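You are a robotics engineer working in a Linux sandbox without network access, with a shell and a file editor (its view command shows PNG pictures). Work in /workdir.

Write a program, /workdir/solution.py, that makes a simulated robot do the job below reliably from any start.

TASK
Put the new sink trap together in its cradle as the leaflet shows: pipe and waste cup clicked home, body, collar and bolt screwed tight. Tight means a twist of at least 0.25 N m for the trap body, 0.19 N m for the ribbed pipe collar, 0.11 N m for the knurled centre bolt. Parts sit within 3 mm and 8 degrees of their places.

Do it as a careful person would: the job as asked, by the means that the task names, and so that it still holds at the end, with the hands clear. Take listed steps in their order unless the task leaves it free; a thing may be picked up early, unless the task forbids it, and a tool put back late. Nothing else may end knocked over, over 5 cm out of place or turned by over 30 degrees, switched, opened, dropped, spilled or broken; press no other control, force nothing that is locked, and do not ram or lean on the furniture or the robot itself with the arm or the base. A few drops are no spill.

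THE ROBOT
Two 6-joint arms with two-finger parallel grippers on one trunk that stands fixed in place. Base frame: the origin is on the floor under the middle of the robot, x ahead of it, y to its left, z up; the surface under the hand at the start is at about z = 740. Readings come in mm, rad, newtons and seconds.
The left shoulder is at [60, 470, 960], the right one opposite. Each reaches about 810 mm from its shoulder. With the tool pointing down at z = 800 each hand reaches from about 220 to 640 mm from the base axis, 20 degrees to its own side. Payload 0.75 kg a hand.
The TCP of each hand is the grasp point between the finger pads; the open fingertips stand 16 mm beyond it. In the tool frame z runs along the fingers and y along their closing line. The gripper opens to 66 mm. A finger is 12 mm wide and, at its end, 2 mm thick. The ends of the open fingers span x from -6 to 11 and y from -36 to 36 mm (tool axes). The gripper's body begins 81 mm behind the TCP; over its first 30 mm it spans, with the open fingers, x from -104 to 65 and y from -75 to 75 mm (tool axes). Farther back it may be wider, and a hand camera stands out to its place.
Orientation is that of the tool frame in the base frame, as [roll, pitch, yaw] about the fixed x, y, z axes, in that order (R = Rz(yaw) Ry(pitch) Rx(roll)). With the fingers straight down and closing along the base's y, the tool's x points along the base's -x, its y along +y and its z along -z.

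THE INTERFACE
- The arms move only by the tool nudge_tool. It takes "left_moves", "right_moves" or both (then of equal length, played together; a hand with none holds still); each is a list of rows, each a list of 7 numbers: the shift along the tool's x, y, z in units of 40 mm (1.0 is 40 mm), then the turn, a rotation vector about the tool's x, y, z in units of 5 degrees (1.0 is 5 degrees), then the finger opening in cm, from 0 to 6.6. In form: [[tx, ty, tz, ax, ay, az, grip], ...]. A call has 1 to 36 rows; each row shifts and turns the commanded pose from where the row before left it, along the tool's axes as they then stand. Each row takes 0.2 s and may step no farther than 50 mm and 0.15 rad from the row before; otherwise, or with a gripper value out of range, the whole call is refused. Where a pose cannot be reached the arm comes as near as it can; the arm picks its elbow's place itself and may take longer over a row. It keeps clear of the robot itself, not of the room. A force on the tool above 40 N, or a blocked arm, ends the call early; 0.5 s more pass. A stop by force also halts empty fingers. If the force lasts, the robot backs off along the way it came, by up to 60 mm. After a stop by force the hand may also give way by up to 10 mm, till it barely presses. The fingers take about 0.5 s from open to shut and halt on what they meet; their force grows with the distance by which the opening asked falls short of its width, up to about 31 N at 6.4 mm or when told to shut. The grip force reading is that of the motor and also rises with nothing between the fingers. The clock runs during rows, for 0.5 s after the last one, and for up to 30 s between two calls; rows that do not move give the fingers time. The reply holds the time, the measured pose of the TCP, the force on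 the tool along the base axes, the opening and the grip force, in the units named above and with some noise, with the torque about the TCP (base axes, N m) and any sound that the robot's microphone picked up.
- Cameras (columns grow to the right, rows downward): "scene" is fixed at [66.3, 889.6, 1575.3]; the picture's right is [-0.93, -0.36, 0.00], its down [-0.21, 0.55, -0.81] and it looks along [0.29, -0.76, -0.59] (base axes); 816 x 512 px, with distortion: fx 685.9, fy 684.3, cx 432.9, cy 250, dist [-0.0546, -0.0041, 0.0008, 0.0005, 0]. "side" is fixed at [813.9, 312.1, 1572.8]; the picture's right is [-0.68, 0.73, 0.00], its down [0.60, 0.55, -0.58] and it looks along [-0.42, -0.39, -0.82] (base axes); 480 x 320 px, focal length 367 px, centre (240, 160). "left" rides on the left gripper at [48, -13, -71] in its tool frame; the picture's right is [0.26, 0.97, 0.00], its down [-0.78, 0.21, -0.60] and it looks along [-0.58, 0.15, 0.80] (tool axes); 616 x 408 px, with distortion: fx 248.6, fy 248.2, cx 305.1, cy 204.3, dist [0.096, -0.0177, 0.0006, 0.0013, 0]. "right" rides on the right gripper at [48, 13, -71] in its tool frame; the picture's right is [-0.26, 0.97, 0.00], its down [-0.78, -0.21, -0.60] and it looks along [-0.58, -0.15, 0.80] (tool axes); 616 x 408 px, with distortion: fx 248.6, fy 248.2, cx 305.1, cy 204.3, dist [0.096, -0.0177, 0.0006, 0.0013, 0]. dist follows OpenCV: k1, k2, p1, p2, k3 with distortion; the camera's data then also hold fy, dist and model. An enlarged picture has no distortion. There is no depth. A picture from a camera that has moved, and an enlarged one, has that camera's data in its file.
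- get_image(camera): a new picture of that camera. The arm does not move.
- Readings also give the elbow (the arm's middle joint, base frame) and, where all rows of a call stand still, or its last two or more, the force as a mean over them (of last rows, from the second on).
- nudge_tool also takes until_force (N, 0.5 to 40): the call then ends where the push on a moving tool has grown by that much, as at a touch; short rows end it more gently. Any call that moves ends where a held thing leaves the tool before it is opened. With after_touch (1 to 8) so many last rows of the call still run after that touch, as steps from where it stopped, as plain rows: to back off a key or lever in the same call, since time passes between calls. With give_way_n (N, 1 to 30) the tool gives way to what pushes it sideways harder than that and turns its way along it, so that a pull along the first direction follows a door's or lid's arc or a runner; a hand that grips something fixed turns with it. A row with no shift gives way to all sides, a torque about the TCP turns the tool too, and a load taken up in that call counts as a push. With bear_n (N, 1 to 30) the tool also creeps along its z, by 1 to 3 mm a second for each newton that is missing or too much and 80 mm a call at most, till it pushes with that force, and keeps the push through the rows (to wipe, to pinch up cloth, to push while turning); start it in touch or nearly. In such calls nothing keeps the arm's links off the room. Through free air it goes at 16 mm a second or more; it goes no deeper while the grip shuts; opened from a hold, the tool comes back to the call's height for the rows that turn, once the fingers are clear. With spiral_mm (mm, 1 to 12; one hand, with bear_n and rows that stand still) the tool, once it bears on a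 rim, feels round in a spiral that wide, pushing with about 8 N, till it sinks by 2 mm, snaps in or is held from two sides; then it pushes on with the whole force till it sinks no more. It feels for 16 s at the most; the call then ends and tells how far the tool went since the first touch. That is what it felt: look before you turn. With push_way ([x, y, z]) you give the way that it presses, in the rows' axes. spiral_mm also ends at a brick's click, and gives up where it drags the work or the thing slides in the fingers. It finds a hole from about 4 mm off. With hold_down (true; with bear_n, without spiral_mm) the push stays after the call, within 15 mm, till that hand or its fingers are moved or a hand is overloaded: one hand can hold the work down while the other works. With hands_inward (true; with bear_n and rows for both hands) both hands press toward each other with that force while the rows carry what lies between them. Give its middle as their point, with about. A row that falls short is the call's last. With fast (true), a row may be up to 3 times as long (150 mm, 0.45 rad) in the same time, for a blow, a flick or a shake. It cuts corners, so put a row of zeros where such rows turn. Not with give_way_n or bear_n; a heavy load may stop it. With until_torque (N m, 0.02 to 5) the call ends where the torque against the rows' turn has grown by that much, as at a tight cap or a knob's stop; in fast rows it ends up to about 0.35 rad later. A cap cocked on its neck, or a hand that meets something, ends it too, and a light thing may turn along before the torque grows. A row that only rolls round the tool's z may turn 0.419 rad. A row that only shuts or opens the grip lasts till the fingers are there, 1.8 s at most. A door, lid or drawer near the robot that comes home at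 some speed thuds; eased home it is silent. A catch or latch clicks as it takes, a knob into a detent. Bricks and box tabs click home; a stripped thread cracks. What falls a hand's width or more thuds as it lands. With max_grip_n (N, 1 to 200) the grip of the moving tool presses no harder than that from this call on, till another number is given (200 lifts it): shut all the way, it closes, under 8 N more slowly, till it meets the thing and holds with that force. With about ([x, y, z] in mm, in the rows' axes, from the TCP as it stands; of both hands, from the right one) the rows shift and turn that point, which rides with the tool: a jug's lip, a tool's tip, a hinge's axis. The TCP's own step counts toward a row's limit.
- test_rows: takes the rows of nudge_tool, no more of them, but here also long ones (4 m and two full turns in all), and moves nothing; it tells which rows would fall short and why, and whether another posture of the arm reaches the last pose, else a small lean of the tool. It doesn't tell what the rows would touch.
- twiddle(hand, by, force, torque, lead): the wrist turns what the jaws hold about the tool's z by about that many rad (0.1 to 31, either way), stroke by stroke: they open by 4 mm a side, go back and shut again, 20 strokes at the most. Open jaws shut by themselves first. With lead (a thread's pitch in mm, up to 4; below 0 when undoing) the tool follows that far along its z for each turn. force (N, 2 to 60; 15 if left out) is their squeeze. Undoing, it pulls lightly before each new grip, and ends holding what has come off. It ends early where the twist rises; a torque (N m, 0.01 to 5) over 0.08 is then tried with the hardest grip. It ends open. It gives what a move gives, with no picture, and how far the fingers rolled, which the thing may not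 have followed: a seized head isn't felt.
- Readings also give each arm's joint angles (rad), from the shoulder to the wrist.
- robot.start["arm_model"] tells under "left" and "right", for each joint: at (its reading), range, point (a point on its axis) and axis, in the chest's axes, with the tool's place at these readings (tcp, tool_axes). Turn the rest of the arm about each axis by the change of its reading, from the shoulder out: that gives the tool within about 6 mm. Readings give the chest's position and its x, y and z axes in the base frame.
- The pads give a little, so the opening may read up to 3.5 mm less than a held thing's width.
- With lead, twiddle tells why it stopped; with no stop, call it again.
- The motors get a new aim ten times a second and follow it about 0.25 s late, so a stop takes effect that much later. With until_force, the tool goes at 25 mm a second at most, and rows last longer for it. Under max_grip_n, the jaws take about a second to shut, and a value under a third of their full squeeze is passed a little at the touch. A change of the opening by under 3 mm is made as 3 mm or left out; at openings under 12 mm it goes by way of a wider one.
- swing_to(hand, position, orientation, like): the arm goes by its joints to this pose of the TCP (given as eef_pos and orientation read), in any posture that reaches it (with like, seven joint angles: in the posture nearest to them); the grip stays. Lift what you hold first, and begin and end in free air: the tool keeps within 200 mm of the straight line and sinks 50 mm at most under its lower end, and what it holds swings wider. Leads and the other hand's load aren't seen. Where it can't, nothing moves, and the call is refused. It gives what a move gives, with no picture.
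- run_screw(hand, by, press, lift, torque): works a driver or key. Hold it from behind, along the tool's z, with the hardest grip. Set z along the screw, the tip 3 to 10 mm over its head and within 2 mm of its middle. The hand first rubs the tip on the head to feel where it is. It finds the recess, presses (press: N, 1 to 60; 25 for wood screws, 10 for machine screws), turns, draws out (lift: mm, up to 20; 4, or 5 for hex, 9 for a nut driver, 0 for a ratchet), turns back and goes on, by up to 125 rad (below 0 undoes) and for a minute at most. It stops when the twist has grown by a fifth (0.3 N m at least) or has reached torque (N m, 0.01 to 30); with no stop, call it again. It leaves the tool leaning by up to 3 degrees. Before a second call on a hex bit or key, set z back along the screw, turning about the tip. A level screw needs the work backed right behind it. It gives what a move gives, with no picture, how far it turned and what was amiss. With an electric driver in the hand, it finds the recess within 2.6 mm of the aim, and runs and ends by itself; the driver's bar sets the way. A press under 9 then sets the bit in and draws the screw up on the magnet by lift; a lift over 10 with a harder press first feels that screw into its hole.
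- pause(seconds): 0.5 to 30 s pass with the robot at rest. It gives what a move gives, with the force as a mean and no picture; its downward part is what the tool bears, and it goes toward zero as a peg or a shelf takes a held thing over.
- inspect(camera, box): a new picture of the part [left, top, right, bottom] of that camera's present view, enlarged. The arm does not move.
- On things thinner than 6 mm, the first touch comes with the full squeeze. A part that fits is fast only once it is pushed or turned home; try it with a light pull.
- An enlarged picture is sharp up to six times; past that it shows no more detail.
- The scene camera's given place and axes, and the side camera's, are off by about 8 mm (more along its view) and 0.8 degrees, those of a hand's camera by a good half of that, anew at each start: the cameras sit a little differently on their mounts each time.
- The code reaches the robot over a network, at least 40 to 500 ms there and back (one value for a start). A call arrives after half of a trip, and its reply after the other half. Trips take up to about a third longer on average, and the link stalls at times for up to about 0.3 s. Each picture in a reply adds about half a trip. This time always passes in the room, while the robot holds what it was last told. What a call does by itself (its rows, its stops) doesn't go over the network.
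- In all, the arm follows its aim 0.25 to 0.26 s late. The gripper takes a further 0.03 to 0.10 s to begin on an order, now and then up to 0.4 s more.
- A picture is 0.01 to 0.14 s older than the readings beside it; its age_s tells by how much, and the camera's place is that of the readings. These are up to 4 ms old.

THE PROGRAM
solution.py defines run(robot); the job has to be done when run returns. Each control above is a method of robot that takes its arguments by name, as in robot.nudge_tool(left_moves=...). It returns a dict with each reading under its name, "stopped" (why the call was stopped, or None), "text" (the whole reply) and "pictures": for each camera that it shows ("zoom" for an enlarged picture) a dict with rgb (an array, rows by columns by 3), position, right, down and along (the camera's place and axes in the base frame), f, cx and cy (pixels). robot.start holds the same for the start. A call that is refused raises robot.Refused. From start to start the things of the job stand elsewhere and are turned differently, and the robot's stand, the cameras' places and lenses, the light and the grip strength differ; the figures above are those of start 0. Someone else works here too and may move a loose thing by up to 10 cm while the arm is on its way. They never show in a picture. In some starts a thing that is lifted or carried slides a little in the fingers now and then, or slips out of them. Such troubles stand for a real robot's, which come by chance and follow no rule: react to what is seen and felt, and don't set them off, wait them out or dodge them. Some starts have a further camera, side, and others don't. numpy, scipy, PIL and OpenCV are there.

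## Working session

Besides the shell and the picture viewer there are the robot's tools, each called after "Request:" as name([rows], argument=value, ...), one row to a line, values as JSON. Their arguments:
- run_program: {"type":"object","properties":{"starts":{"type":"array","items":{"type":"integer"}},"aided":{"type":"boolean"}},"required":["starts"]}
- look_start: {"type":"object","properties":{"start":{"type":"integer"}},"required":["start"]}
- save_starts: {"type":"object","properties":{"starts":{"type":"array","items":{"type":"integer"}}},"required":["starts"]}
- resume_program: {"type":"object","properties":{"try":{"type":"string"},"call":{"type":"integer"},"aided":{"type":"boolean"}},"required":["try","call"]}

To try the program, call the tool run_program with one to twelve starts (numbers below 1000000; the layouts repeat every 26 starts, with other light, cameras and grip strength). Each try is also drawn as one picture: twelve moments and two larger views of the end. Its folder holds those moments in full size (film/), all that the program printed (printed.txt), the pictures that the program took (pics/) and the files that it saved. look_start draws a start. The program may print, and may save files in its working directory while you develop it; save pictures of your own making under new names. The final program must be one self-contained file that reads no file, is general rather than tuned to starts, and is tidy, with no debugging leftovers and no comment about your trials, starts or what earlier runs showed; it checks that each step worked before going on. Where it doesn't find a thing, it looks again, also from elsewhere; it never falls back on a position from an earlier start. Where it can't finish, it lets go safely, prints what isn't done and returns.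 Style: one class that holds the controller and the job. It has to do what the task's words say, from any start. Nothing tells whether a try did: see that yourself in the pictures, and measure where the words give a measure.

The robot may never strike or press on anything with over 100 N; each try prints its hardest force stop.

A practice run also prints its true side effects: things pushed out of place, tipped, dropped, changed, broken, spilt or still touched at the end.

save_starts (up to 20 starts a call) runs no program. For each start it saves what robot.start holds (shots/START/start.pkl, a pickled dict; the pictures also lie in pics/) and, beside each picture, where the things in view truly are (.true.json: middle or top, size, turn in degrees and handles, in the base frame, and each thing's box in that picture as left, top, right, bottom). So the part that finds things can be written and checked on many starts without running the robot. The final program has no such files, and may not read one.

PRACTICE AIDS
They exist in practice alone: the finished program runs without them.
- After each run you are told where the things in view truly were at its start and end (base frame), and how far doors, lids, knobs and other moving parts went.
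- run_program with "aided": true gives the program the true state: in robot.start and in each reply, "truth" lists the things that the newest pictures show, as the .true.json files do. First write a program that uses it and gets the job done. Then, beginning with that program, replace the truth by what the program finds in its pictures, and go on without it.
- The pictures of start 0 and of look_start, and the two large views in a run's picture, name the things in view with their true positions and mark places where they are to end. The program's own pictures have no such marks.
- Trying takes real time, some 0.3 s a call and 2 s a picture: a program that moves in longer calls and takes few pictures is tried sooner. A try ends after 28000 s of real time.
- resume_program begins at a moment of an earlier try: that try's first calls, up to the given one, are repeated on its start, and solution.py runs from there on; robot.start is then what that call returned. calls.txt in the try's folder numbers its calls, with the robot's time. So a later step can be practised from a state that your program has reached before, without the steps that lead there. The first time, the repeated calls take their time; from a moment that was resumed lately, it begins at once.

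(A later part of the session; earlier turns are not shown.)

```bash
cd /workdir; cat src/a_geom.py src/b_vision.py src/c_fit.py
```

```text
import itertools
from types import SimpleNamespace as Record

import cv2
import numpy as np
from scipy.spatial.transform import Rotation

DEG = np.pi / 180
X, Y, Z = np.eye(3)
SQUARE = np.array([(1, 1, 0), (-1, 1, 0), (-1, -1, 0), (1, -1, 0)])


# ---------------------------------------------------------------- poses (4 x 4 matrices, or arrays of them)

def turn(vector):
    """Rotation matrix of a rotation vector."""
    vector = np.asarray(vector, float)
    return Rotation.from_rotvec(vector.reshape(-1, 3)).as_matrix().reshape(vector.shape + (3,))


def turn_vector(matrix):
    return Rotation.from_matrix(matrix[:3, :3]).as_rotvec()


def pose(place=(0, 0, 0), axes=np.eye(3)):
    place = np.asarray(place, float)
    result = np.zeros(np.broadcast_shapes(place.shape[:-1], axes.shape[:-2]) + (4, 4))
    result[..., :3, :3], result[..., :3, 3], result[..., 3, 3] = axes, place, 1
    return result


def spun(axis, angles):
    """Poses that turn about an axis through the origin."""
    return pose(axes=turn(np.multiply.outer(angles, axis)))


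def inverse(a):
    return np.linalg.inv(a)


def carry(a, points):
    return np.asarray(points, float) @ a[:3, :3].T + a[:3, 3]


def shifted(a, by):
    return pose(a[..., :3, 3] + by, a[..., :3, :3])


def turned(a, vector, about):
    return pose(about, turn(vector)) @ shifted(a, -about)


def norm(v):
    return np.sqrt((np.asarray(v) ** 2).sum(-1))


def unit(v):
    return v / np.maximum(norm(v), 1e-9)[..., None]


def wrap(angle):
    return (angle + np.pi) % (2 * np.pi) - np.pi


def swing(a, b):
    """The shortest turn that takes the direction a to the direction b."""
    axis = np.cross(a, b)
    if norm(axis) < 1e-9 and a @ b < 0:
        return np.pi * unit(np.cross(a, X if abs(a[0]) < 0.7 else Y))
    return unit(axis) * np.arctan2(norm(axis), a @ b)


def heading(v):
    return np.arctan2(v[..., 1], v[..., 0])


def lean(a):
    """The angle between a pose's z axis and the vertical."""
    return np.arccos(np.clip(a[..., 2, 2], -1, 1))


def difference(a, b):
    """The shift and the turn that lead from the pose a to the pose b."""
    return np.r_[b[:3, 3] - a[:3, 3], turn_vector(b[:3, :3] @ a[:3, :3].T)]


def straight(a, b, step):
    """Poses on the straight way from a to b, a step (mm) or a quarter of as many degrees apart."""
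    change = difference(a, b)
    count = int(max(norm(change[:3]), norm(change[3:]) / DEG * 4) / step) + 1
    share = np.arange(1, count + 1)[:, None] / count
    return pose(a[:3, 3] + share * change[:3], turn(share * change[3:]) @ a[:3, :3])


def leverage(frame, about):
    """The shift and turn at a point that come of a small shift and turn of a frame along its own axes."""
    axes = frame[:3, :3]
    return np.block([[axes, np.cross(axes.T, about - frame[:3, 3]).T], [np.zeros((3, 3)), axes]])


# ---------------------------------------------------------------- solids and their outlines

def lathe(section, colour, at=np.eye(4)):
    """A solid of revolution. The section runs counter-clockwise through (radius, height, marks);
    'c' marks a crease that shows as an edge, 'x' a face after it whose outline is not to be trusted."""
    corners = np.array([c[:2] for c in section], float)
    marks = [c[2] if len(c) > 2 else '' for c in section]
    sides = np.roll(corners, -1, 0) - corners
    middle = np.array([0, (corners[:, 1].min() + corners[:, 1].max()) / 2])
    return Record(corners=corners, sides=sides, normals=unit(sides[:, ::-1] * (1, -1)), planes=None,
                  crease=np.array(['c' in m for m in marks]), plain=np.array(['x' not in m for m in marks]),
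                  middle=middle[1] * Z, radius=norm(corners - middle).max(), at=at, colour=colour, hides=True)


def prism(bottom, top, colour, skip=(), hides=True):
    """A convex solid between two polygons; skip names the edges ('bottom', 'top', 'side') that don't show."""
    bottom, top = np.array(bottom, float), np.array(top, float)
    n, middle = len(bottom), (bottom.mean(0) + top.mean(0)) / 2
    faces = [(bottom[i], bottom[(i + 1) % n], top[i]) for i in range(n)] + [bottom[:3], top[:3]]
    normals = unit(np.array([np.cross(b - a, c - a) for a, b, c in faces]))
    normals *= np.sign([normal @ (face[0] - middle) for normal, face in zip(normals, faces)])[:, None]
    edges = [edge for i in range(n) for name, *edge in (('bottom', bottom[i], bottom[(i + 1) % n], i, n),
                                                        ('top', top[i], top[(i + 1) % n], i, n + 1),
                                                        ('side', bottom[i], top[i], i, (i - 1) % n))
             if name not in skip]
    return Record(normals=normals, planes=np.array([normal @ face[0] for normal, face in zip(normals, faces)]),
                  edges=edges, middle=middle, radius=norm(np.r_[bottom, top] - middle).max(),
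                  at=np.eye(4), colour=colour, hides=hides)


def subdivide(counts):
    """For lines cut into so many pieces each: every piece's line and the share of it at its middle."""
    which = np.repeat(np.arange(len(counts)), counts)
    return which, (np.arange(len(which)) - (np.cumsum(counts) - counts)[which] + 0.5) / counts[which]


def prism_outline(solid, eye, spacing):
    """Points, tangents and outward normals of a prism's contour, in its own frame, and that they are contour."""
    if not solid.edges:
        return np.zeros((0, 10))
    a, b, first, second = map(np.array, zip(*solid.edges))
    facing = solid.normals @ eye > solid.planes
    i, share = subdivide((norm(b - a) / spacing + 2).astype(int) * (facing[first] != facing[second]))
    return np.c_[a[i] + share[:, None] * (b - a)[i], unit(b - a)[i],
                 unit(solid.normals[first] + solid.normals[second])[i], np.ones(len(i))]


def lathe_outline(solid, eye, spacing):
    """Points, tangents and outward normals of a lathe's edges, in its own frame, and whether they are contour."""
    away, bearing = np.hypot(*eye[:2]) + 1e-6, heading(eye)
    r, z = solid.corners.T
    after, before = solid.normals, np.roll(solid.normals, 1, 0)
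    shown = (r > 0) & (solid.crease | (solid.plain & np.roll(solid.plain, 1)))
    i, share = subdivide((2 * np.pi * r / spacing + 6).astype(int) * shown)
    angle = 2 * np.pi * share
    front = [n[i, 0] * (away * np.cos(angle) - r[i]) + n[i, 1] * (eye[2] - z[i]) > 0 for n in (before, after)]
    contour = (front[0] != front[1]) & (before[:, 0] * after[:, 1] > before[:, 1] * after[:, 0])[i]
    keep = contour | (front[0] & front[1] & solid.crease[i])
    i, angle, contour = i[keep], angle[keep] + bearing, contour[keep]
    c, s, out = np.cos(angle), np.sin(angle), unit(before + after)[i]
    rows = [np.stack([r[i] * c, r[i] * s, z[i], -s, c, 0 * c, out[:, 0] * c, out[:, 0] * s, out[:, 1], contour], 1)]
    cosine = (r - after[:, 1] * (eye[2] - z) / np.maximum(after[:, 0], 0.05)) / away
    shown = solid.plain & (after[:, 0] > 0.05) & (np.abs(cosine) < 1)
    i, share = subdivide((norm(solid.sides) / spacing + 0.5).astype(int) * shown)
    flat = np.stack([solid.corners[i] + share[:, None] * solid.sides[i], unit(solid.sides)[i], after[i]], 1)
    for side in (1, -1):
        angle = bearing + side * np.arccos(cosine[i])[:, None]
        vectors = np.stack([flat[..., 0] * np.cos(angle), flat[..., 0] * np.sin(angle), flat[..., 1]], -1)
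        rows.append(np.c_[vectors.reshape(-1, 9), np.ones(len(i))])
    return np.concatenate(rows)


def blocked(solid, points, eye):
    """Which of the points the solid hides from the eye, all in the solid's frame."""
    rays = eye - points
    with np.errstate(divide='ignore', invalid='ignore'):
        if solid.planes is not None:
            slope = rays @ solid.normals.T
            cut = (solid.planes - points @ solid.normals.T) / slope
            enter = np.where(slope < 0, cut, 0).max(1, initial=0)
            return enter < np.where(slope > 0, cut, 1).min(1, initial=1)
        rise = np.where(np.abs(solid.sides[:, 1]) < 1e-3, 1e-3, solid.sides[:, 1])
        taper, height = solid.sides[:, 0] / rise, points[:, 2:] - solid.corners[:, 1]
        r, growth = solid.corners[:, 0] + taper * height, taper * rays[:, 2:]
        a = (rays[:, :2] ** 2).sum(1)[:, None] - growth ** 2
        b = (rays[:, :2] * points[:, :2]).sum(1)[:, None] - r * growth
        root = np.sqrt(b * b - a * ((points[:, :2] ** 2).sum(1)[:, None] - r * r))
        hit = np.zeros(len(points), bool)
        for t in ((root - b) / a, (-root - b) / a):
            share = (height + t * rays[:, 2:]) / rise
            hit |= ((t > 0) & (t < 1) & (share >= 0) & (share <= 1)).any(1)
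    return hit


def in_sight(points, eye, solids):
    """Which of the points none of the solids hides from the eye."""
    free = np.ones(len(points), bool)
    if len(solids) and len(points):
        middles = np.array([carry(solid.at, solid.middle) for solid in solids]) - eye
        radii = np.array([solid.radius for solid in solids])
        radii *= [solid.hides for solid in solids]
        along = unit(points - eye) @ middles.T
        near = ((middles ** 2).sum(1) - along ** 2 < radii ** 2) & (along - radii < norm(points - eye)[:, None])
        for k in np.flatnonzero(near.any(0)):
            chosen, back = near[:, k] & free, inverse(solids[k].at)
            free[chosen] = ~blocked(solids[k], carry(back, points[chosen]), carry(back, eye))
    return free


def placed(solids, at):
    """Copies of the solids, moved by a pose."""
    return [Record(**{**vars(solid), 'at': at @ solid.at}) for solid in solids]


def outline(solids, view, apart, others=()):
    """The edge points, so many pixels or mm apart, that the view should show of the solids, with the others in the way."""
    eye, rows = view.pose[:3, 3], []
    for solid in solids:
        spacing = apart * max(0.6, pixel_size(view, carry(solid.at, solid.middle)))
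        part = (lathe_outline if solid.planes is None else prism_outline)(solid, carry(inverse(solid.at), eye), spacing)
        vectors = (part[:, :9].reshape(-1, 3) @ solid.at[:3, :3].T).reshape(-1, 9)
        vectors[:, :3] += solid.at[:3, 3]
        rows.append(np.c_[vectors, part[:, 9], np.full(len(part), solid.colour)])
    rows = np.concatenate(rows)
    rows = rows[in_sight(rows[:, :3] + 0.1 * rows[:, 6:9], eye, solids)]
    whole = len(rows)
    rows = rows[in_picture(view, rows[:, :3], 3)]
    rows = rows[in_sight(rows[:, :3] + 0.7 * rows[:, 6:9], eye, others)]
    points = rows[:, :3]
    pixels, ahead, outside = project(view, np.array([points, points + 0.1 * rows[:, 3:6], points + 0.1 * rows[:, 6:9]]))
    across = unit(ahead - pixels)[:, ::-1] * (1, -1)
    across *= np.where(((outside - pixels) * across).sum(1) < 0, -1, 1)[:, None]
    return Record(points=points, pixels=pixels, across=across, contour=rows[:, 9] > 0,
                  colours=rows[:, 10].astype(int), whole=whole)


# ---------------------------------------------------------------- pictures

WHITE, STEEL, RED, BLUE, BLACK, BRASS, TEAL, CHROME = range(8)


def make_view(picture):
    axes = Rotation.from_matrix(np.c_[picture['right'], picture['down'], picture['along']]).as_matrix()
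    given = pose(picture['position'], axes)
    lens = np.zeros(5) if picture.get('dist') is None else np.asarray(picture['dist'], float)
    return Record(given=given, pose=given, focal=np.array([picture['f'], picture.get('fy') or picture['f']]),
                  centre=np.array([picture['cx'], picture['cy']]) - 0.5, lens=lens,
                  rgb=np.asarray(picture['rgb'])[..., :3].astype(np.float32), cache={},
                  size=np.array(np.shape(picture['rgb'])[1::-1]))


def project(view, points):
    local = carry(inverse(view.pose), points)
    flat = np.clip(local[..., :2] / np.maximum(local[..., 2:], 1e-3), -20, 20)
    if view.lens.any():
        k1, k2, p1, p2, k3 = view.lens
        x, y = flat[..., 0], flat[..., 1]
        r2 = np.minimum(x * x + y * y, 3.0)
        gain = 1 + r2 * (k1 + r2 * (k2 + r2 * k3))
        flat = np.stack([x * gain + 2 * p1 * x * y + p2 * (r2 + 2 * x * x),
                         y * gain + p1 * (r2 + 2 * y * y) + 2 * p2 * x * y], -1)
    return flat * view.focal + view.centre


def in_picture(view, points, border=0):
    pixels = project(view, points)
    ahead = (points - view.pose[:3, 3]) @ view.pose[:3, 2] > 10
    return ahead & (pixels > border).all(-1) & (pixels < view.size - 1 - border).all(-1)


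def ground(view, pixels, height):
    """Where the lines of sight through the pixels meet a level plane."""
    camera = np.array([[view.focal[0], 0, view.centre[0]], [0, view.focal[1], view.centre[1]], [0, 0, 1]])
    flat = cv2.undistortPoints(np.asarray(pixels, float).reshape(-1, 1, 2), camera, view.lens)[:, 0]
    rays = np.c_[flat, np.ones(len(flat))] @ view.pose[:3, :3].T
    return view.pose[:3, 3] + rays * ((height - view.pose[2, 3]) / np.minimum(rays[:, 2:], -1e-3))


def likeness(rgb, colour):
    """How well, from 0 to 1, the pixels suit a material."""
    r, g, b = np.moveaxis(np.log(rgb + 12), -1, 0)
    light, cool = (r + g + b) / 3, (g + b) / 2 - r
    if colour in (WHITE, STEEL):
        fit = np.minimum((0.42 - np.abs(cool)) / 0.2, (light - (3.9 if colour == WHITE else 3.6)) / 0.5)
    elif colour == RED:
        fit = (r - np.maximum(g, b) - 0.15) / 0.3
    elif colour == BLUE:
        fit = (b - np.maximum(g, r) - 0.2) / 0.25
    elif colour == BLACK:
        fit = np.minimum((0.3 - cool) / 0.15, (4.6 - light) / 0.4)
    elif colour == BRASS:
        fit = ((r + g) / 2 - b - 0.15) / 0.3
    elif colour == TEAL:
        fit = np.minimum((cool - 0.15) / 0.15, (0.35 - np.abs(b - g)) / 0.1)
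    else:
        fit = np.ones_like(light)
    return np.clip(fit, 0, 1)


def smoothed(view, blur):
    key = round(np.log2(blur) * 2)
    if key not in view.cache:
        view.cache[key] = cv2.GaussianBlur(view.rgb, (0, 0), 2 ** (key / 2))
    return view.cache[key]


def sample(image, pixels):
    return cv2.remap(image, pixels.astype(np.float32), None, cv2.INTER_LINEAR, borderMode=cv2.BORDER_REPLICATE)


def edge_strength(view, edges, step, reach):
    """The strength, from 0 to 1, of a suitable edge at each step along each point's normal, and its raw slope."""
    image = smoothed(view, max(0.5, 0.6 * step))
    offsets = step * np.arange(-reach - 3, reach + 2)
    line = edges.pixels[:, None] + offsets[:, None] * edges.across[:, None]
    sideways = step * edges.across[:, None, ::-1] * (1, -1)
    strips = [sample(image, line + k * sideways) for k in (-1.2, 0, 1.2)]
    rgb = sum(strips) / 3
    tone = np.sqrt(rgb + 8)
    slope = norm(tone[:, 4:] - tone[:, 2:-2])
    stray = norm(np.sqrt(strips[0] + 8) - np.sqrt(strips[2] + 8))[:, 3:-1]
    strength = np.maximum(slope - 0.6 * stray, 0) ** 2
    strength = strength / (strength + 0.5 ** 2)
    for colour in set(edges.colours):
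        chosen = (edges.colours == colour) & edges.contour
        strength[chosen] *= 0.15 + 0.85 * likeness(rgb[chosen, 1:-3], colour)
    return strength, norm(rgb[:, 4:] - rgb[:, 2:-2])


def motion(view, edges, about):
    """Pixels that each edge point moves for a shift and a turn of its solid about a point."""
    flow = np.stack([project(view, edges.points + 0.01 * axis) - edges.pixels for axis in (X, Y, Z)], -1) / 0.01
    return np.concatenate([flow, np.cross((edges.points - about)[:, None], flow)], -1)


def pixel_size(view, point):
    """The width of a pixel at the point, in mm."""
    return norm(point - view.pose[:3, 3]) / view.focal[0]


# ---------------------------------------------------------------- fitting solids to pictures

def edge_maps(view, step):
    """The picture at a coarser step, and its edge strength across each of eight directions."""
    key = ('maps', step)
    if key not in view.cache:
        size = np.maximum(view.size // step, 4).astype(int)
        image = smoothed(view, max(0.5, 0.5 * step))
        rgb = cv2.warpAffine(image, np.array([[1 / step, 0, 0], [0, 1 / step, 0]]), tuple(size))
        tone = np.sqrt(rgb + 8)
        dx, dy = (cv2.Sobel(tone, cv2.CV_32F, *order) / 4 for order in ((1, 0), (0, 1)))
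        slopes = np.array([norm(dx * np.cos(a) + dy * np.sin(a)) for a in np.arange(8) * np.pi / 8], np.float32)
        maps = np.maximum(slopes - 0.8 * np.roll(slopes, 4, 0), 0) ** 2
        maps = 0.6 * maps / (maps + 0.6 ** 2) + 0.4 * maps / (maps + 3.0 ** 2)
        maps[:, [0, -1]] = maps[:, :, [0, -1]] = 0.15
        view.cache[key] = rgb, maps
    return view.cache[key]


def match(view, edges, pixels, step):
    """The mean edge strength for each of many placings (first axis) of the edge points."""
    rgb, maps = edge_maps(view, step)
    height, width = maps.shape[1:]

    def index(at):
        at = np.rint(at / step).astype(np.int32)
        return np.clip(at[..., 1], 0, height - 1) * width + np.clip(at[..., 0], 0, width - 1)

    direction = np.rint(np.arctan2(edges.across[:, 1], edges.across[:, 0]) / (np.pi / 8)).astype(int) % 8
    strength = maps.ravel()[direction * height * width + index(pixels)]
    for colour in set(edges.colours):
        key = ('like', step, colour)
        if key not in view.cache:
            view.cache[key] = (0.15 + 0.85 * likeness(rgb, colour)).ravel()
        chosen = edges.colours == colour
        inside = pixels[:, chosen] - 1.3 * step * edges.across[chosen] * edges.contour[chosen, None]
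        strength[:, chosen] *= view.cache[key][index(inside)]
    return strength.mean(1)


def moved(at, change, about):
    return shifted(turned(at, change[3:], about), change[:3])


def freedom(shift, tilt, spin=0.0, axes=np.eye(3)):
    """Columns of one standard deviation each: shifts in mm and turns in degrees along the given axes."""
    result = np.zeros((6, 6))
    result[:3, :3] = axes * shift
    result[3:, 3:] = axes * (np.r_[np.ones(2) * tilt, spin] * DEG)
    return result


def search(solids, at, view, loose, about, others, count=3):
    """The few most promising changes of pose within the freedom, by random trials that close in on the best."""
    size = pixel_size(view, about)
    edges = outline(placed(solids, at), view, 4, others)
    if len(edges.points) < 12:
        return []
    flow = motion(view, edges, about) @ loose
    spread, mix = np.linalg.svd((flow * edges.across[..., None]).sum(1) / np.sqrt(len(flow)), full_matrices=False)[1:]
    if spread[0] < max(0.7, 0.25 / size):
        return []
    loose, flow = loose @ mix.T, (flow @ mix.T).reshape(-1, 6).astype(np.float32)
    random = np.random.default_rng(0)
    fine = 2 ** max(0, round(np.log2(0.6 / size)))
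    coarse = int(np.clip(2 ** round(np.log2(max(spread[0] / 5, 1))), fine, max(fine, 2 ** int(np.log2(2.6 / size + 1)))))

    def rate(trials, step):
        pixels = edges.pixels.astype(np.float32) + (trials.astype(np.float32) @ flow.T).reshape(len(trials), -1, 2)
        return match(view, edges, pixels, step) - 0.004 * (trials ** 2).sum(1)

    number = int(np.clip(np.prod(np.maximum(3 * spread / coarse, 1)), 200, 5000))
    trials = random.normal(size=(number, 6)) * np.where(spread > 0.4 * spread[0], 1.3, 0.9)
    trials[0] = 0
    for step, keep in ((coarse, 30), (coarse, 16), (max(fine, coarse // 2), 8), (fine, 6)):
        trials, best = trials[np.argsort(-rate(trials, step))], []
        while len(trials) and len(best) < min(keep, number // 40):
            best.append(trials[0])
            trials = trials[norm((trials - trials[0]) * spread) > step]
        jitter = random.normal(size=(len(best), 40, 6)) * np.minimum(0.7 * step / np.maximum(spread, 1e-6), 0.6)
        jitter[:, 0] = 0
        tried = np.array(best)[:, None] + jitter
        scores = rate(tried.reshape(-1, 6), step).reshape(len(best), -1)
        trials = np.take_along_axis(tried, np.argsort(-scores, 1)[:, :3, None], 1).reshape(-1, 6)
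    return [loose @ trial for trial in best[:count]]


def refine(solids, at, views, loose, about, others, start, widths):
    """Least squares on the nearest edges, within narrowing widths (mm)."""
    state = np.linalg.lstsq(loose, start, rcond=1e-6)[0]
    result = Record(pose=at, change=np.zeros(6), score=0.0, count=0, seen=0.0, spread=loose @ loose.T, strain=0.0)
    for width in widths:
        now = moved(at, loose @ state, about)
        pivot = about + (loose @ state)[:3]
        batches, whole = [], 0
        for view in views:
            size = pixel_size(view, pivot)
            edges = outline(placed(solids, now), view, 2.5, others)
            whole += edges.whole
            if len(edges.points):
                step = max(0.8, 0.55 * width / size)
                strength, slope = edge_strength(view, edges, step, 6)
                left, middle, right = slope[:, :-2], slope[:, 1:-1], slope[:, 2:]
                peak = (middle >= left) & (middle > right)
                where = np.arange(-5, 6) + np.where(peak, (left - right) / np.minimum(2 * (left - 2 * middle + right), -1e-6), 0)
                weight = peak * strength[:, 1:-1]
                batches.append(((motion(view, edges, pivot) * edges.across[..., None]).sum(1) @ loose / step,
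                                where, weight, weight * np.sqrt(middle / (slope.max(1, keepdims=True) + 1e-6))))
        if sum(len(batch[0]) for batch in batches) < 12:
            return result
        slopes, where, strength, weight = (np.concatenate(column) for column in zip(*batches))
        rows, change = np.arange(len(where)), np.zeros(6)
        for sigma in (2.2, 1.6, 1.2, 0.9, 0.9):
            miss = where - (slopes @ change)[:, None]
            votes = weight * np.exp(-0.5 * (miss / sigma) ** 2)
            pick = votes.argmax(1)
            trust = votes[rows, pick] * 0.25
            normal = slopes.T @ (slopes * trust[:, None]) + np.eye(6)
            change = np.linalg.solve(normal, slopes.T @ (trust * where[rows, pick]) - state)
        state = state + change
        support = (strength * np.exp(-0.5 * (miss / 1.0) ** 2)).max(1)
        result = Record(pose=moved(at, loose @ state, about), change=loose @ state, score=float(support.mean()),
                        count=len(rows), seen=len(rows) / max(whole, 1), strain=float(state @ state),
                        spread=loose @ np.linalg.solve(normal, loose.T))
    return result


def fit(solids, at, views, loose, centre=(0, 0, 0), others=()):
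    """The pose near a guess at which the solids' outline best suits the views."""
    about = carry(at, centre)
    starts = [np.zeros(6)] + search(solids, at, views[0], loose, about, others)
    rough = [refine(solids, at, views, loose, about, others, start, (0.9, 0.5)) for start in starts]
    best = max(rough, key=lambda r: r.score - 0.004 * r.strain)
    return refine(solids, at, views, loose, about, others, best.change, (0.5, 0.3, 0.2))


def teal_board(views):
    """The pose at which the board covers the most teal in the views."""
    cell, corner = 5.0, np.array([-100, -900])
    xs, ys = np.meshgrid(np.arange(240), np.arange(360))
    places = np.stack([corner[0] + cell * xs, corner[1] + cell * ys, BOARD_Z + 0 * xs], -1)
    votes = np.zeros(xs.shape, np.float32)
    for view in views:
        rgb = sample(view.rgb, project(view, places))
        votes += in_picture(view, places) * (2 * likeness(rgb, TEAL) - likeness(rgb, WHITE) - 0.1)
    best = []
    reach = np.stack([*np.meshgrid(*[np.arange(-90, 91) * cell] * 2), np.zeros((181, 181))], -1)
    for angle in np.arange(-30, 31, 2) * DEG:
        local = carry(spun(Z, -angle), reach)
        covered = ((local >= BOARD_LOW) & (local <= BOARD_HIGH)).all(-1).astype(np.float32)
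        sums = cv2.filter2D(votes, -1, covered, borderType=cv2.BORDER_CONSTANT)
        best.append((sums.max(), angle, sums.argmax()))
    _, angle, index = max(best)
    return pose(places.reshape(-1, 3)[index], turn(angle * Z))
```

```bash
cd /workdir; cat src/d_parts.py src/e_arm.py
```

```text
# ---------------------------------------------------------------- the things, in mm, each from its foot

TABLE_Z, BOARD_Z = 740.0, 750.0


def ring(outer, inner, height, colour):
    return [lathe([(inner, 0), (outer, 0), (outer, height), (inner, height)], colour)]


def block(low, high, colour, **options):
    plan = [(low[0], low[1]), (high[0], low[1]), (high[0], high[1]), (low[0], high[1])]
    return prism([(*p, low[2]) for p in plan], [(*p, high[2]) for p in plan], colour, **options)


def fingers(gap):
    """Both fingers at an opening, in the tool's frame."""
    def section(side, z, x0, x1, y0, y1):
        return [(x, side * (gap / 2 + y), z) for x, y in ((x0, y0), (x1, y0), (x1, y1), (x0, y1))]
    return [prism(section(side, -26, -16.2, 16.8, 4.0, 19.4), section(side, 16, -1.9, 8.05, 0.2, 2.0), BLACK,
                  skip=('bottom',)) for side in (1, -1)]


BOWL = [lathe([(0, 0), (29, 0), (29, 40, 'c'), (24.5, 40), (24.5, 45, 'x'), (24.3, 55), (23.6, 56, 'c'),
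               (21.4, 56, 'c'), (21.4, 37), (26, 36), (26, 3), (0, 3)], WHITE)]
SHAPES = {
    'seal': ring(29.5, 25.4, 3.5, RED),
    'body': [lathe([(25, 0), (29.5, 0), (29.5, 16, 'c'), (28, 16), (28, 54.3), (20.4, 63), (20.4, 69, 'x'),
                    (20.2, 79), (19.8, 80, 'c'), (16.4, 80, 'c'), (16.4, 60.4), (25, 53)], WHITE),
             lathe([(17.1, 20), (17.1, 44, 'x'), (17.4, 57.4), (17, 58.6, 'c'), (14.4, 58.6, 'c'), (14.4, 20)], WHITE,
                   pose((0, 0, 37.3), turn(90 * DEG * Y)))],
    'pipe': [lathe([(13.4, 0), (14.7, 0), (16, 1.3), (16, 93.7), (14.7, 95), (13.4, 95, 'c')], STEEL)],
    'washer': ring(20, 16.5, 6.5, BLUE),
    'collar': [lathe([(21, 0), (25.5, 0), (25.5, 21), (24.9, 22.3), (23.6, 22.8), (16.4, 22.8, 'c'), (16.4, 19.7),
                      (21, 19.7)], WHITE)],
    'cup': [lathe([(16.4, 0), (20.5, 0), (20.5, 24.6), (29, 30, 'c'), (29, 44, 'c'), (24.5, 44), (24.5, 47, 'c'),
                   (21.9, 47, 'c'), (21.9, 20), (8, 20), (8, 34, 'c'), (3.5, 34, 'c'), (3.5, 20), (0, 20), (0, 18),
                   (16.4, 18)], WHITE)],
    'gasket': ring(29.5, 25.1, 4.5, BLACK),
    'flange': [lathe([(3.9, 0), (19.5, 0), (21.4, 12.6), (30, 12.6), (30, 14, 'c'), (20.3, 14, 'c'), (19, 2.6),
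                      (3.9, 2.6, 'c')], CHROME)],
    'bolt': [lathe([(0, 0), (3, 0), (3, 11), (8, 11), (9, 12), (9, 37.5), (7.8, 40), (0, 40)], BRASS)],
    'stopper': [lathe([(9.5, 0), (14.2, 0), (14.2, 12), (27, 12), (27, 18.4, 'c'), (20, 21.6), (0, 22), (0, 12),
                       (9.5, 12)], CHROME)],
}

# For each part in the leaflet's order: the height and the width at which it is gripped, how far along the fingers
# it lies then, the height of its foot above the board in the finished trap, and how far it slides to get there.
PARTS = {
    'seal': Record(height=1.75, width=59, depth=11, seat=40, way=16),
    'body': Record(height=71, width=41, depth=6, seat=44, way=12),
    'pipe': Record(height=80, width=32, depth=4, seat=74, way=50),
    'washer': Record(height=3.25, width=40, depth=10, seat=124, way=45),
    'collar': Record(height=13, width=52, depth=8, seat=112.4, way=57),
    'cup': Record(height=37, width=58, depth=7, seat=151, way=18),
    'gasket': Record(height=2.25, width=59, depth=11, seat=195, way=3),
    'flange': Record(height=13.3, width=60, depth=10, seat=188, way=13),
    'bolt': Record(height=32, width=18, depth=9, seat=180, way=22),
    'stopper': Record(height=15.2, width=54, depth=9, seat=208, way=12),
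}
TILTS, AZIMUTHS = np.arange(0, 66, 5) * DEG, np.arange(0, 360, 7.5) * DEG

# The board's frame has its origin under the cradle's middle and its long side along y.
BOARD_LOW, BOARD_HIGH = np.array([-210, -360, -10]), np.array([120, 360, 0])
BOARD = [block(BOARD_LOW, BOARD_HIGH, TEAL, skip=('side',), hides=False)]
RAILS = {'seal': (-125, 140, 34, 14), 'washer': (10, 160, 24, 9), 'gasket': (-130, -175, 34, 14)}
RAIL_HEIGHT = 9.0
FITTINGS = ring(46, 30, 20, TEAL) + placed(ring(9, 3.5, 10, TEAL), pose((-5, -160, 0))) + [
    block((x - length, y + side * apart - 2, 0), (x + length, y + side * apart + 2, RAIL_HEIGHT), TEAL, hides=False)
    for x, y, length, apart in RAILS.values() for side in (1, -1)]
# The table, and the room behind the board that is kept free for the leaflet.
SURROUNDINGS = [block((-260, -900, -60), (600, 900, -10), WHITE, hides=False),
                prism([(140, -500, -10), (600, -500, -10), (600, 500, -10), (140, 500, -10)],
                      [(260, -500, 280), (600, -500, 280), (600, 500, 280), (260, 500, 280)], WHITE, hides=False)]


# ---------------------------------------------------------------- the arms

HANDS = ('left', 'right')
OTHER = {'left': 'right', 'right': 'left'}
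SHOULDERS = {'left': pose((60, 470, 960)), 'right': pose((60, -470, 960))}
JOINT_SIGNS = {'left': np.array([-1, 1, 1, -1, 1, -1]), 'right': np.ones(6)}
JOINTS = (((0, 0, 0), Z), ((0, 0, 0), Y), ((60, 0, 300), Y), ((0, 0, 300), Z), ((0, 0, 0), Y), ((0, 0, 0), Z))
UPPER_ARM, CRANK, FOREARM, WRIST = np.hypot(60, 300), np.arctan2(60, 300), 300.0, 199.8
# The limits keep the elbow from stretching out and the wrist from straightening, where the arm loses its way.
LOWEST = np.array([-2.2, -1.6, CRANK + 0.27, -2.95, 0.17, -2.95])
HIGHEST = np.array([2.2, 1.2, 2.9, 2.95, 2.1, 2.95])
STIFFNESS = np.array([43, 265, 227, 10.4, 37, 10.4])  # N m / rad
OPEN = 66.0


def links(q):
    """The frames of the six joints and of the tool, from the shoulder."""
    frames = [np.eye(4)]
    for (offset, axis), angles in zip(JOINTS, np.moveaxis(q, -1, 0)):
        frames.append(frames[-1] @ pose(offset) @ spun(axis, angles))
    return frames[1:] + [frames[-1] @ pose(WRIST * Z)]


def postures(tools):
    """The joint angles for poses of the tool given from the shoulder. What is too far gets a stretched elbow."""
    wrist = tools[..., :3, 3] - WRIST * tools[..., :3, 2]
    span = np.minimum(norm(wrist), UPPER_ARM + FOREARM)
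    slope = np.arctan2(norm(wrist[..., :2]), wrist[..., 2])
    upper, lower = (np.arccos(np.clip((a * a + span * span - b * b) / (2 * a * span), -1, 1))
                    for a, b in ((UPPER_ARM, FOREARM), (FOREARM, UPPER_ARM)))
    rest = spun(Y, -slope - lower) @ spun(Z, -heading(wrist)) @ tools
    return np.stack([heading(wrist), slope - upper - CRANK, upper + lower + CRANK, heading(rest[..., :3, 2]),
                     lean(rest), np.arctan2(rest[..., 2, 1], -rest[..., 2, 0])], -1)


def leeway(q):
    """How far the joint nearest to its limit is from it."""
    return np.minimum(q - LOWEST, HIGHEST - q).min(-1)


def slack(q, sides):
    """How far a joint's aim lies from its angle: the sag under the arm's weight, and the friction that the joint
    has to overcome toward the side (-1 to 1) to which it is moving."""
    frames = links(q)
    elbow, wrist, tool = (norm(frames[i][..., :2, 3]) * np.sign(np.cos(heading(frames[i][..., :3, 3]) - q[..., 0]))
                          for i in (2, 4, 6))
    load = (7.6 * elbow + 8.3 * wrist + 3.75 * tool) / 1000
    sag, friction = np.zeros_like(q), np.ones_like(q) * (2.7, 8.0, 6.5, 2.5, 2.7, 2.5)
    sag[..., 1], sag[..., 2] = -5.5 - 2.85 * load, -6
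    friction[..., 1] += 1.6 * load
    return (sag + friction * sides) / 1000


def tool_axes(azimuth, tilt):
    """The tool pointing down, tilted toward an azimuth, with its camera on the lower side."""
    return spun(Z, azimuth) @ spun(Y, np.pi - np.asarray(tilt))


def hand_balls(hand, gap):
    """Balls (x, y, z, radius) that cover the hand, in the tool's frame; the fingers come first."""
    balls = []
    for z, radius in ((15, 1), (10, 1.6), (3, 2.6), (-6, 3.8), (-18, 5.5), (-32, 8), (-50, 10), (-68, 10)):
        back = 16 - max(z, -50)
        for x, side in itertools.product((-2.5 - 0.34 * back + radius, 8.5 + 0.3 * back - radius), (1, -1)):
            balls.append((x, side * (gap / 2 + 0.06 * back + radius), z, radius))
    side = -1 if hand == 'left' else 1
    balls += [(0, y, z, 21) for y in np.linspace(-58, 58, 6) for z in (-93, -109)]
    balls += [(53, 14 * side, -79, 15), (33, 10 * side, -95, 12), (0, 0, -125, 31), (0, 0, -165, 35), (0, 0, -200, 38),
              (-50, 0, -125, 22), (-82, 0, -120, 33)]
    return np.array(balls)


def hand_solids(hand, gap):
    """What of the hand can get in a camera's way, in the tool's frame."""
    def section(side, z, x0, x1, y0, y1):
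        return [(x, side * (gap / 2 + y), z) for x, y in ((x0, y0), (x1, y0), (x1, y1), (x0, y1))]
    solids = [prism(section(side, -75, -34, 32, 6, 38), section(side, 16.5, -2.4, 8.6, 0, 2.4), BLACK) for side in (1, -1)]
    return solids + [block((-20, -78, -105), (20, 78, -75), BLACK), block((-32, -32, -230), (32, 32, -105), BLACK),
                     block((-115, -25, -155), (-32, 25, -90), BLACK), block((20, -28, -105), (68, 28, -76), BLACK)]


def outer_points(solids):
    """Points round the outer corners of lathes."""
    circle = np.linspace(0, 2 * np.pi, 10, endpoint=False)
    points = []
    for solid in solids:
        outer = (solid.normals[:, 0] > 0.3) & (norm(solid.sides) > 1.3)
        heights = {(r, z) for start, side in zip(solid.corners[outer], solid.sides[outer])
                   for r, z in start + np.linspace(0, 1, int(norm(side) / 30) + 2)[:, None] * side}
        points += [carry(solid.at, np.c_[r * np.cos(circle), r * np.sin(circle), z + 0 * circle]) for r, z in heights]
    return np.concatenate(points)


def clearance(balls, solids, far=60.0):
    """How far each ball (x, y, z, radius) is from the nearest solid; far at the most."""
    flat = balls.reshape(-1, 4)
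    result = np.full(len(flat), far)
    for solid in solids:
        near = norm(flat[:, :3] - carry(solid.at, solid.middle)) - flat[:, 3] < solid.radius + result
        points = carry(inverse(solid.at), flat[near, :3])
        if solid.planes is not None:
            away = (points @ solid.normals.T - solid.planes).max(1)
        else:
            offsets = np.c_[norm(points[:, :2]), points[:, 2]][:, None] - solid.corners
            share = np.clip((offsets * solid.sides).sum(-1) / (solid.sides ** 2).sum(-1), 0, 1)
            below = offsets[..., 1] < 0
            leftward = offsets[..., 1] * solid.sides[:, 0] > offsets[..., 0] * solid.sides[:, 1]
            inside = ((below != np.roll(below, -1, 1)) & (leftward != below)).sum(1) % 2
            away = norm(offsets - share[..., None] * solid.sides).min(1) * (1 - 2 * inside)
        result[near] = np.minimum(result[near], away - flat[near, 3])
    return result.reshape(balls.shape[:-1])


def balls_at(poses, balls):
    """Balls given in a frame, at each of its poses."""
    places = balls[:, :3] @ np.swapaxes(poses[..., :3, :3], -1, -2) + poses[..., None, :3, 3]
    return np.concatenate([places, np.broadcast_to(balls[:, 3:], places.shape[:-1] + (1,))], -1)
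```

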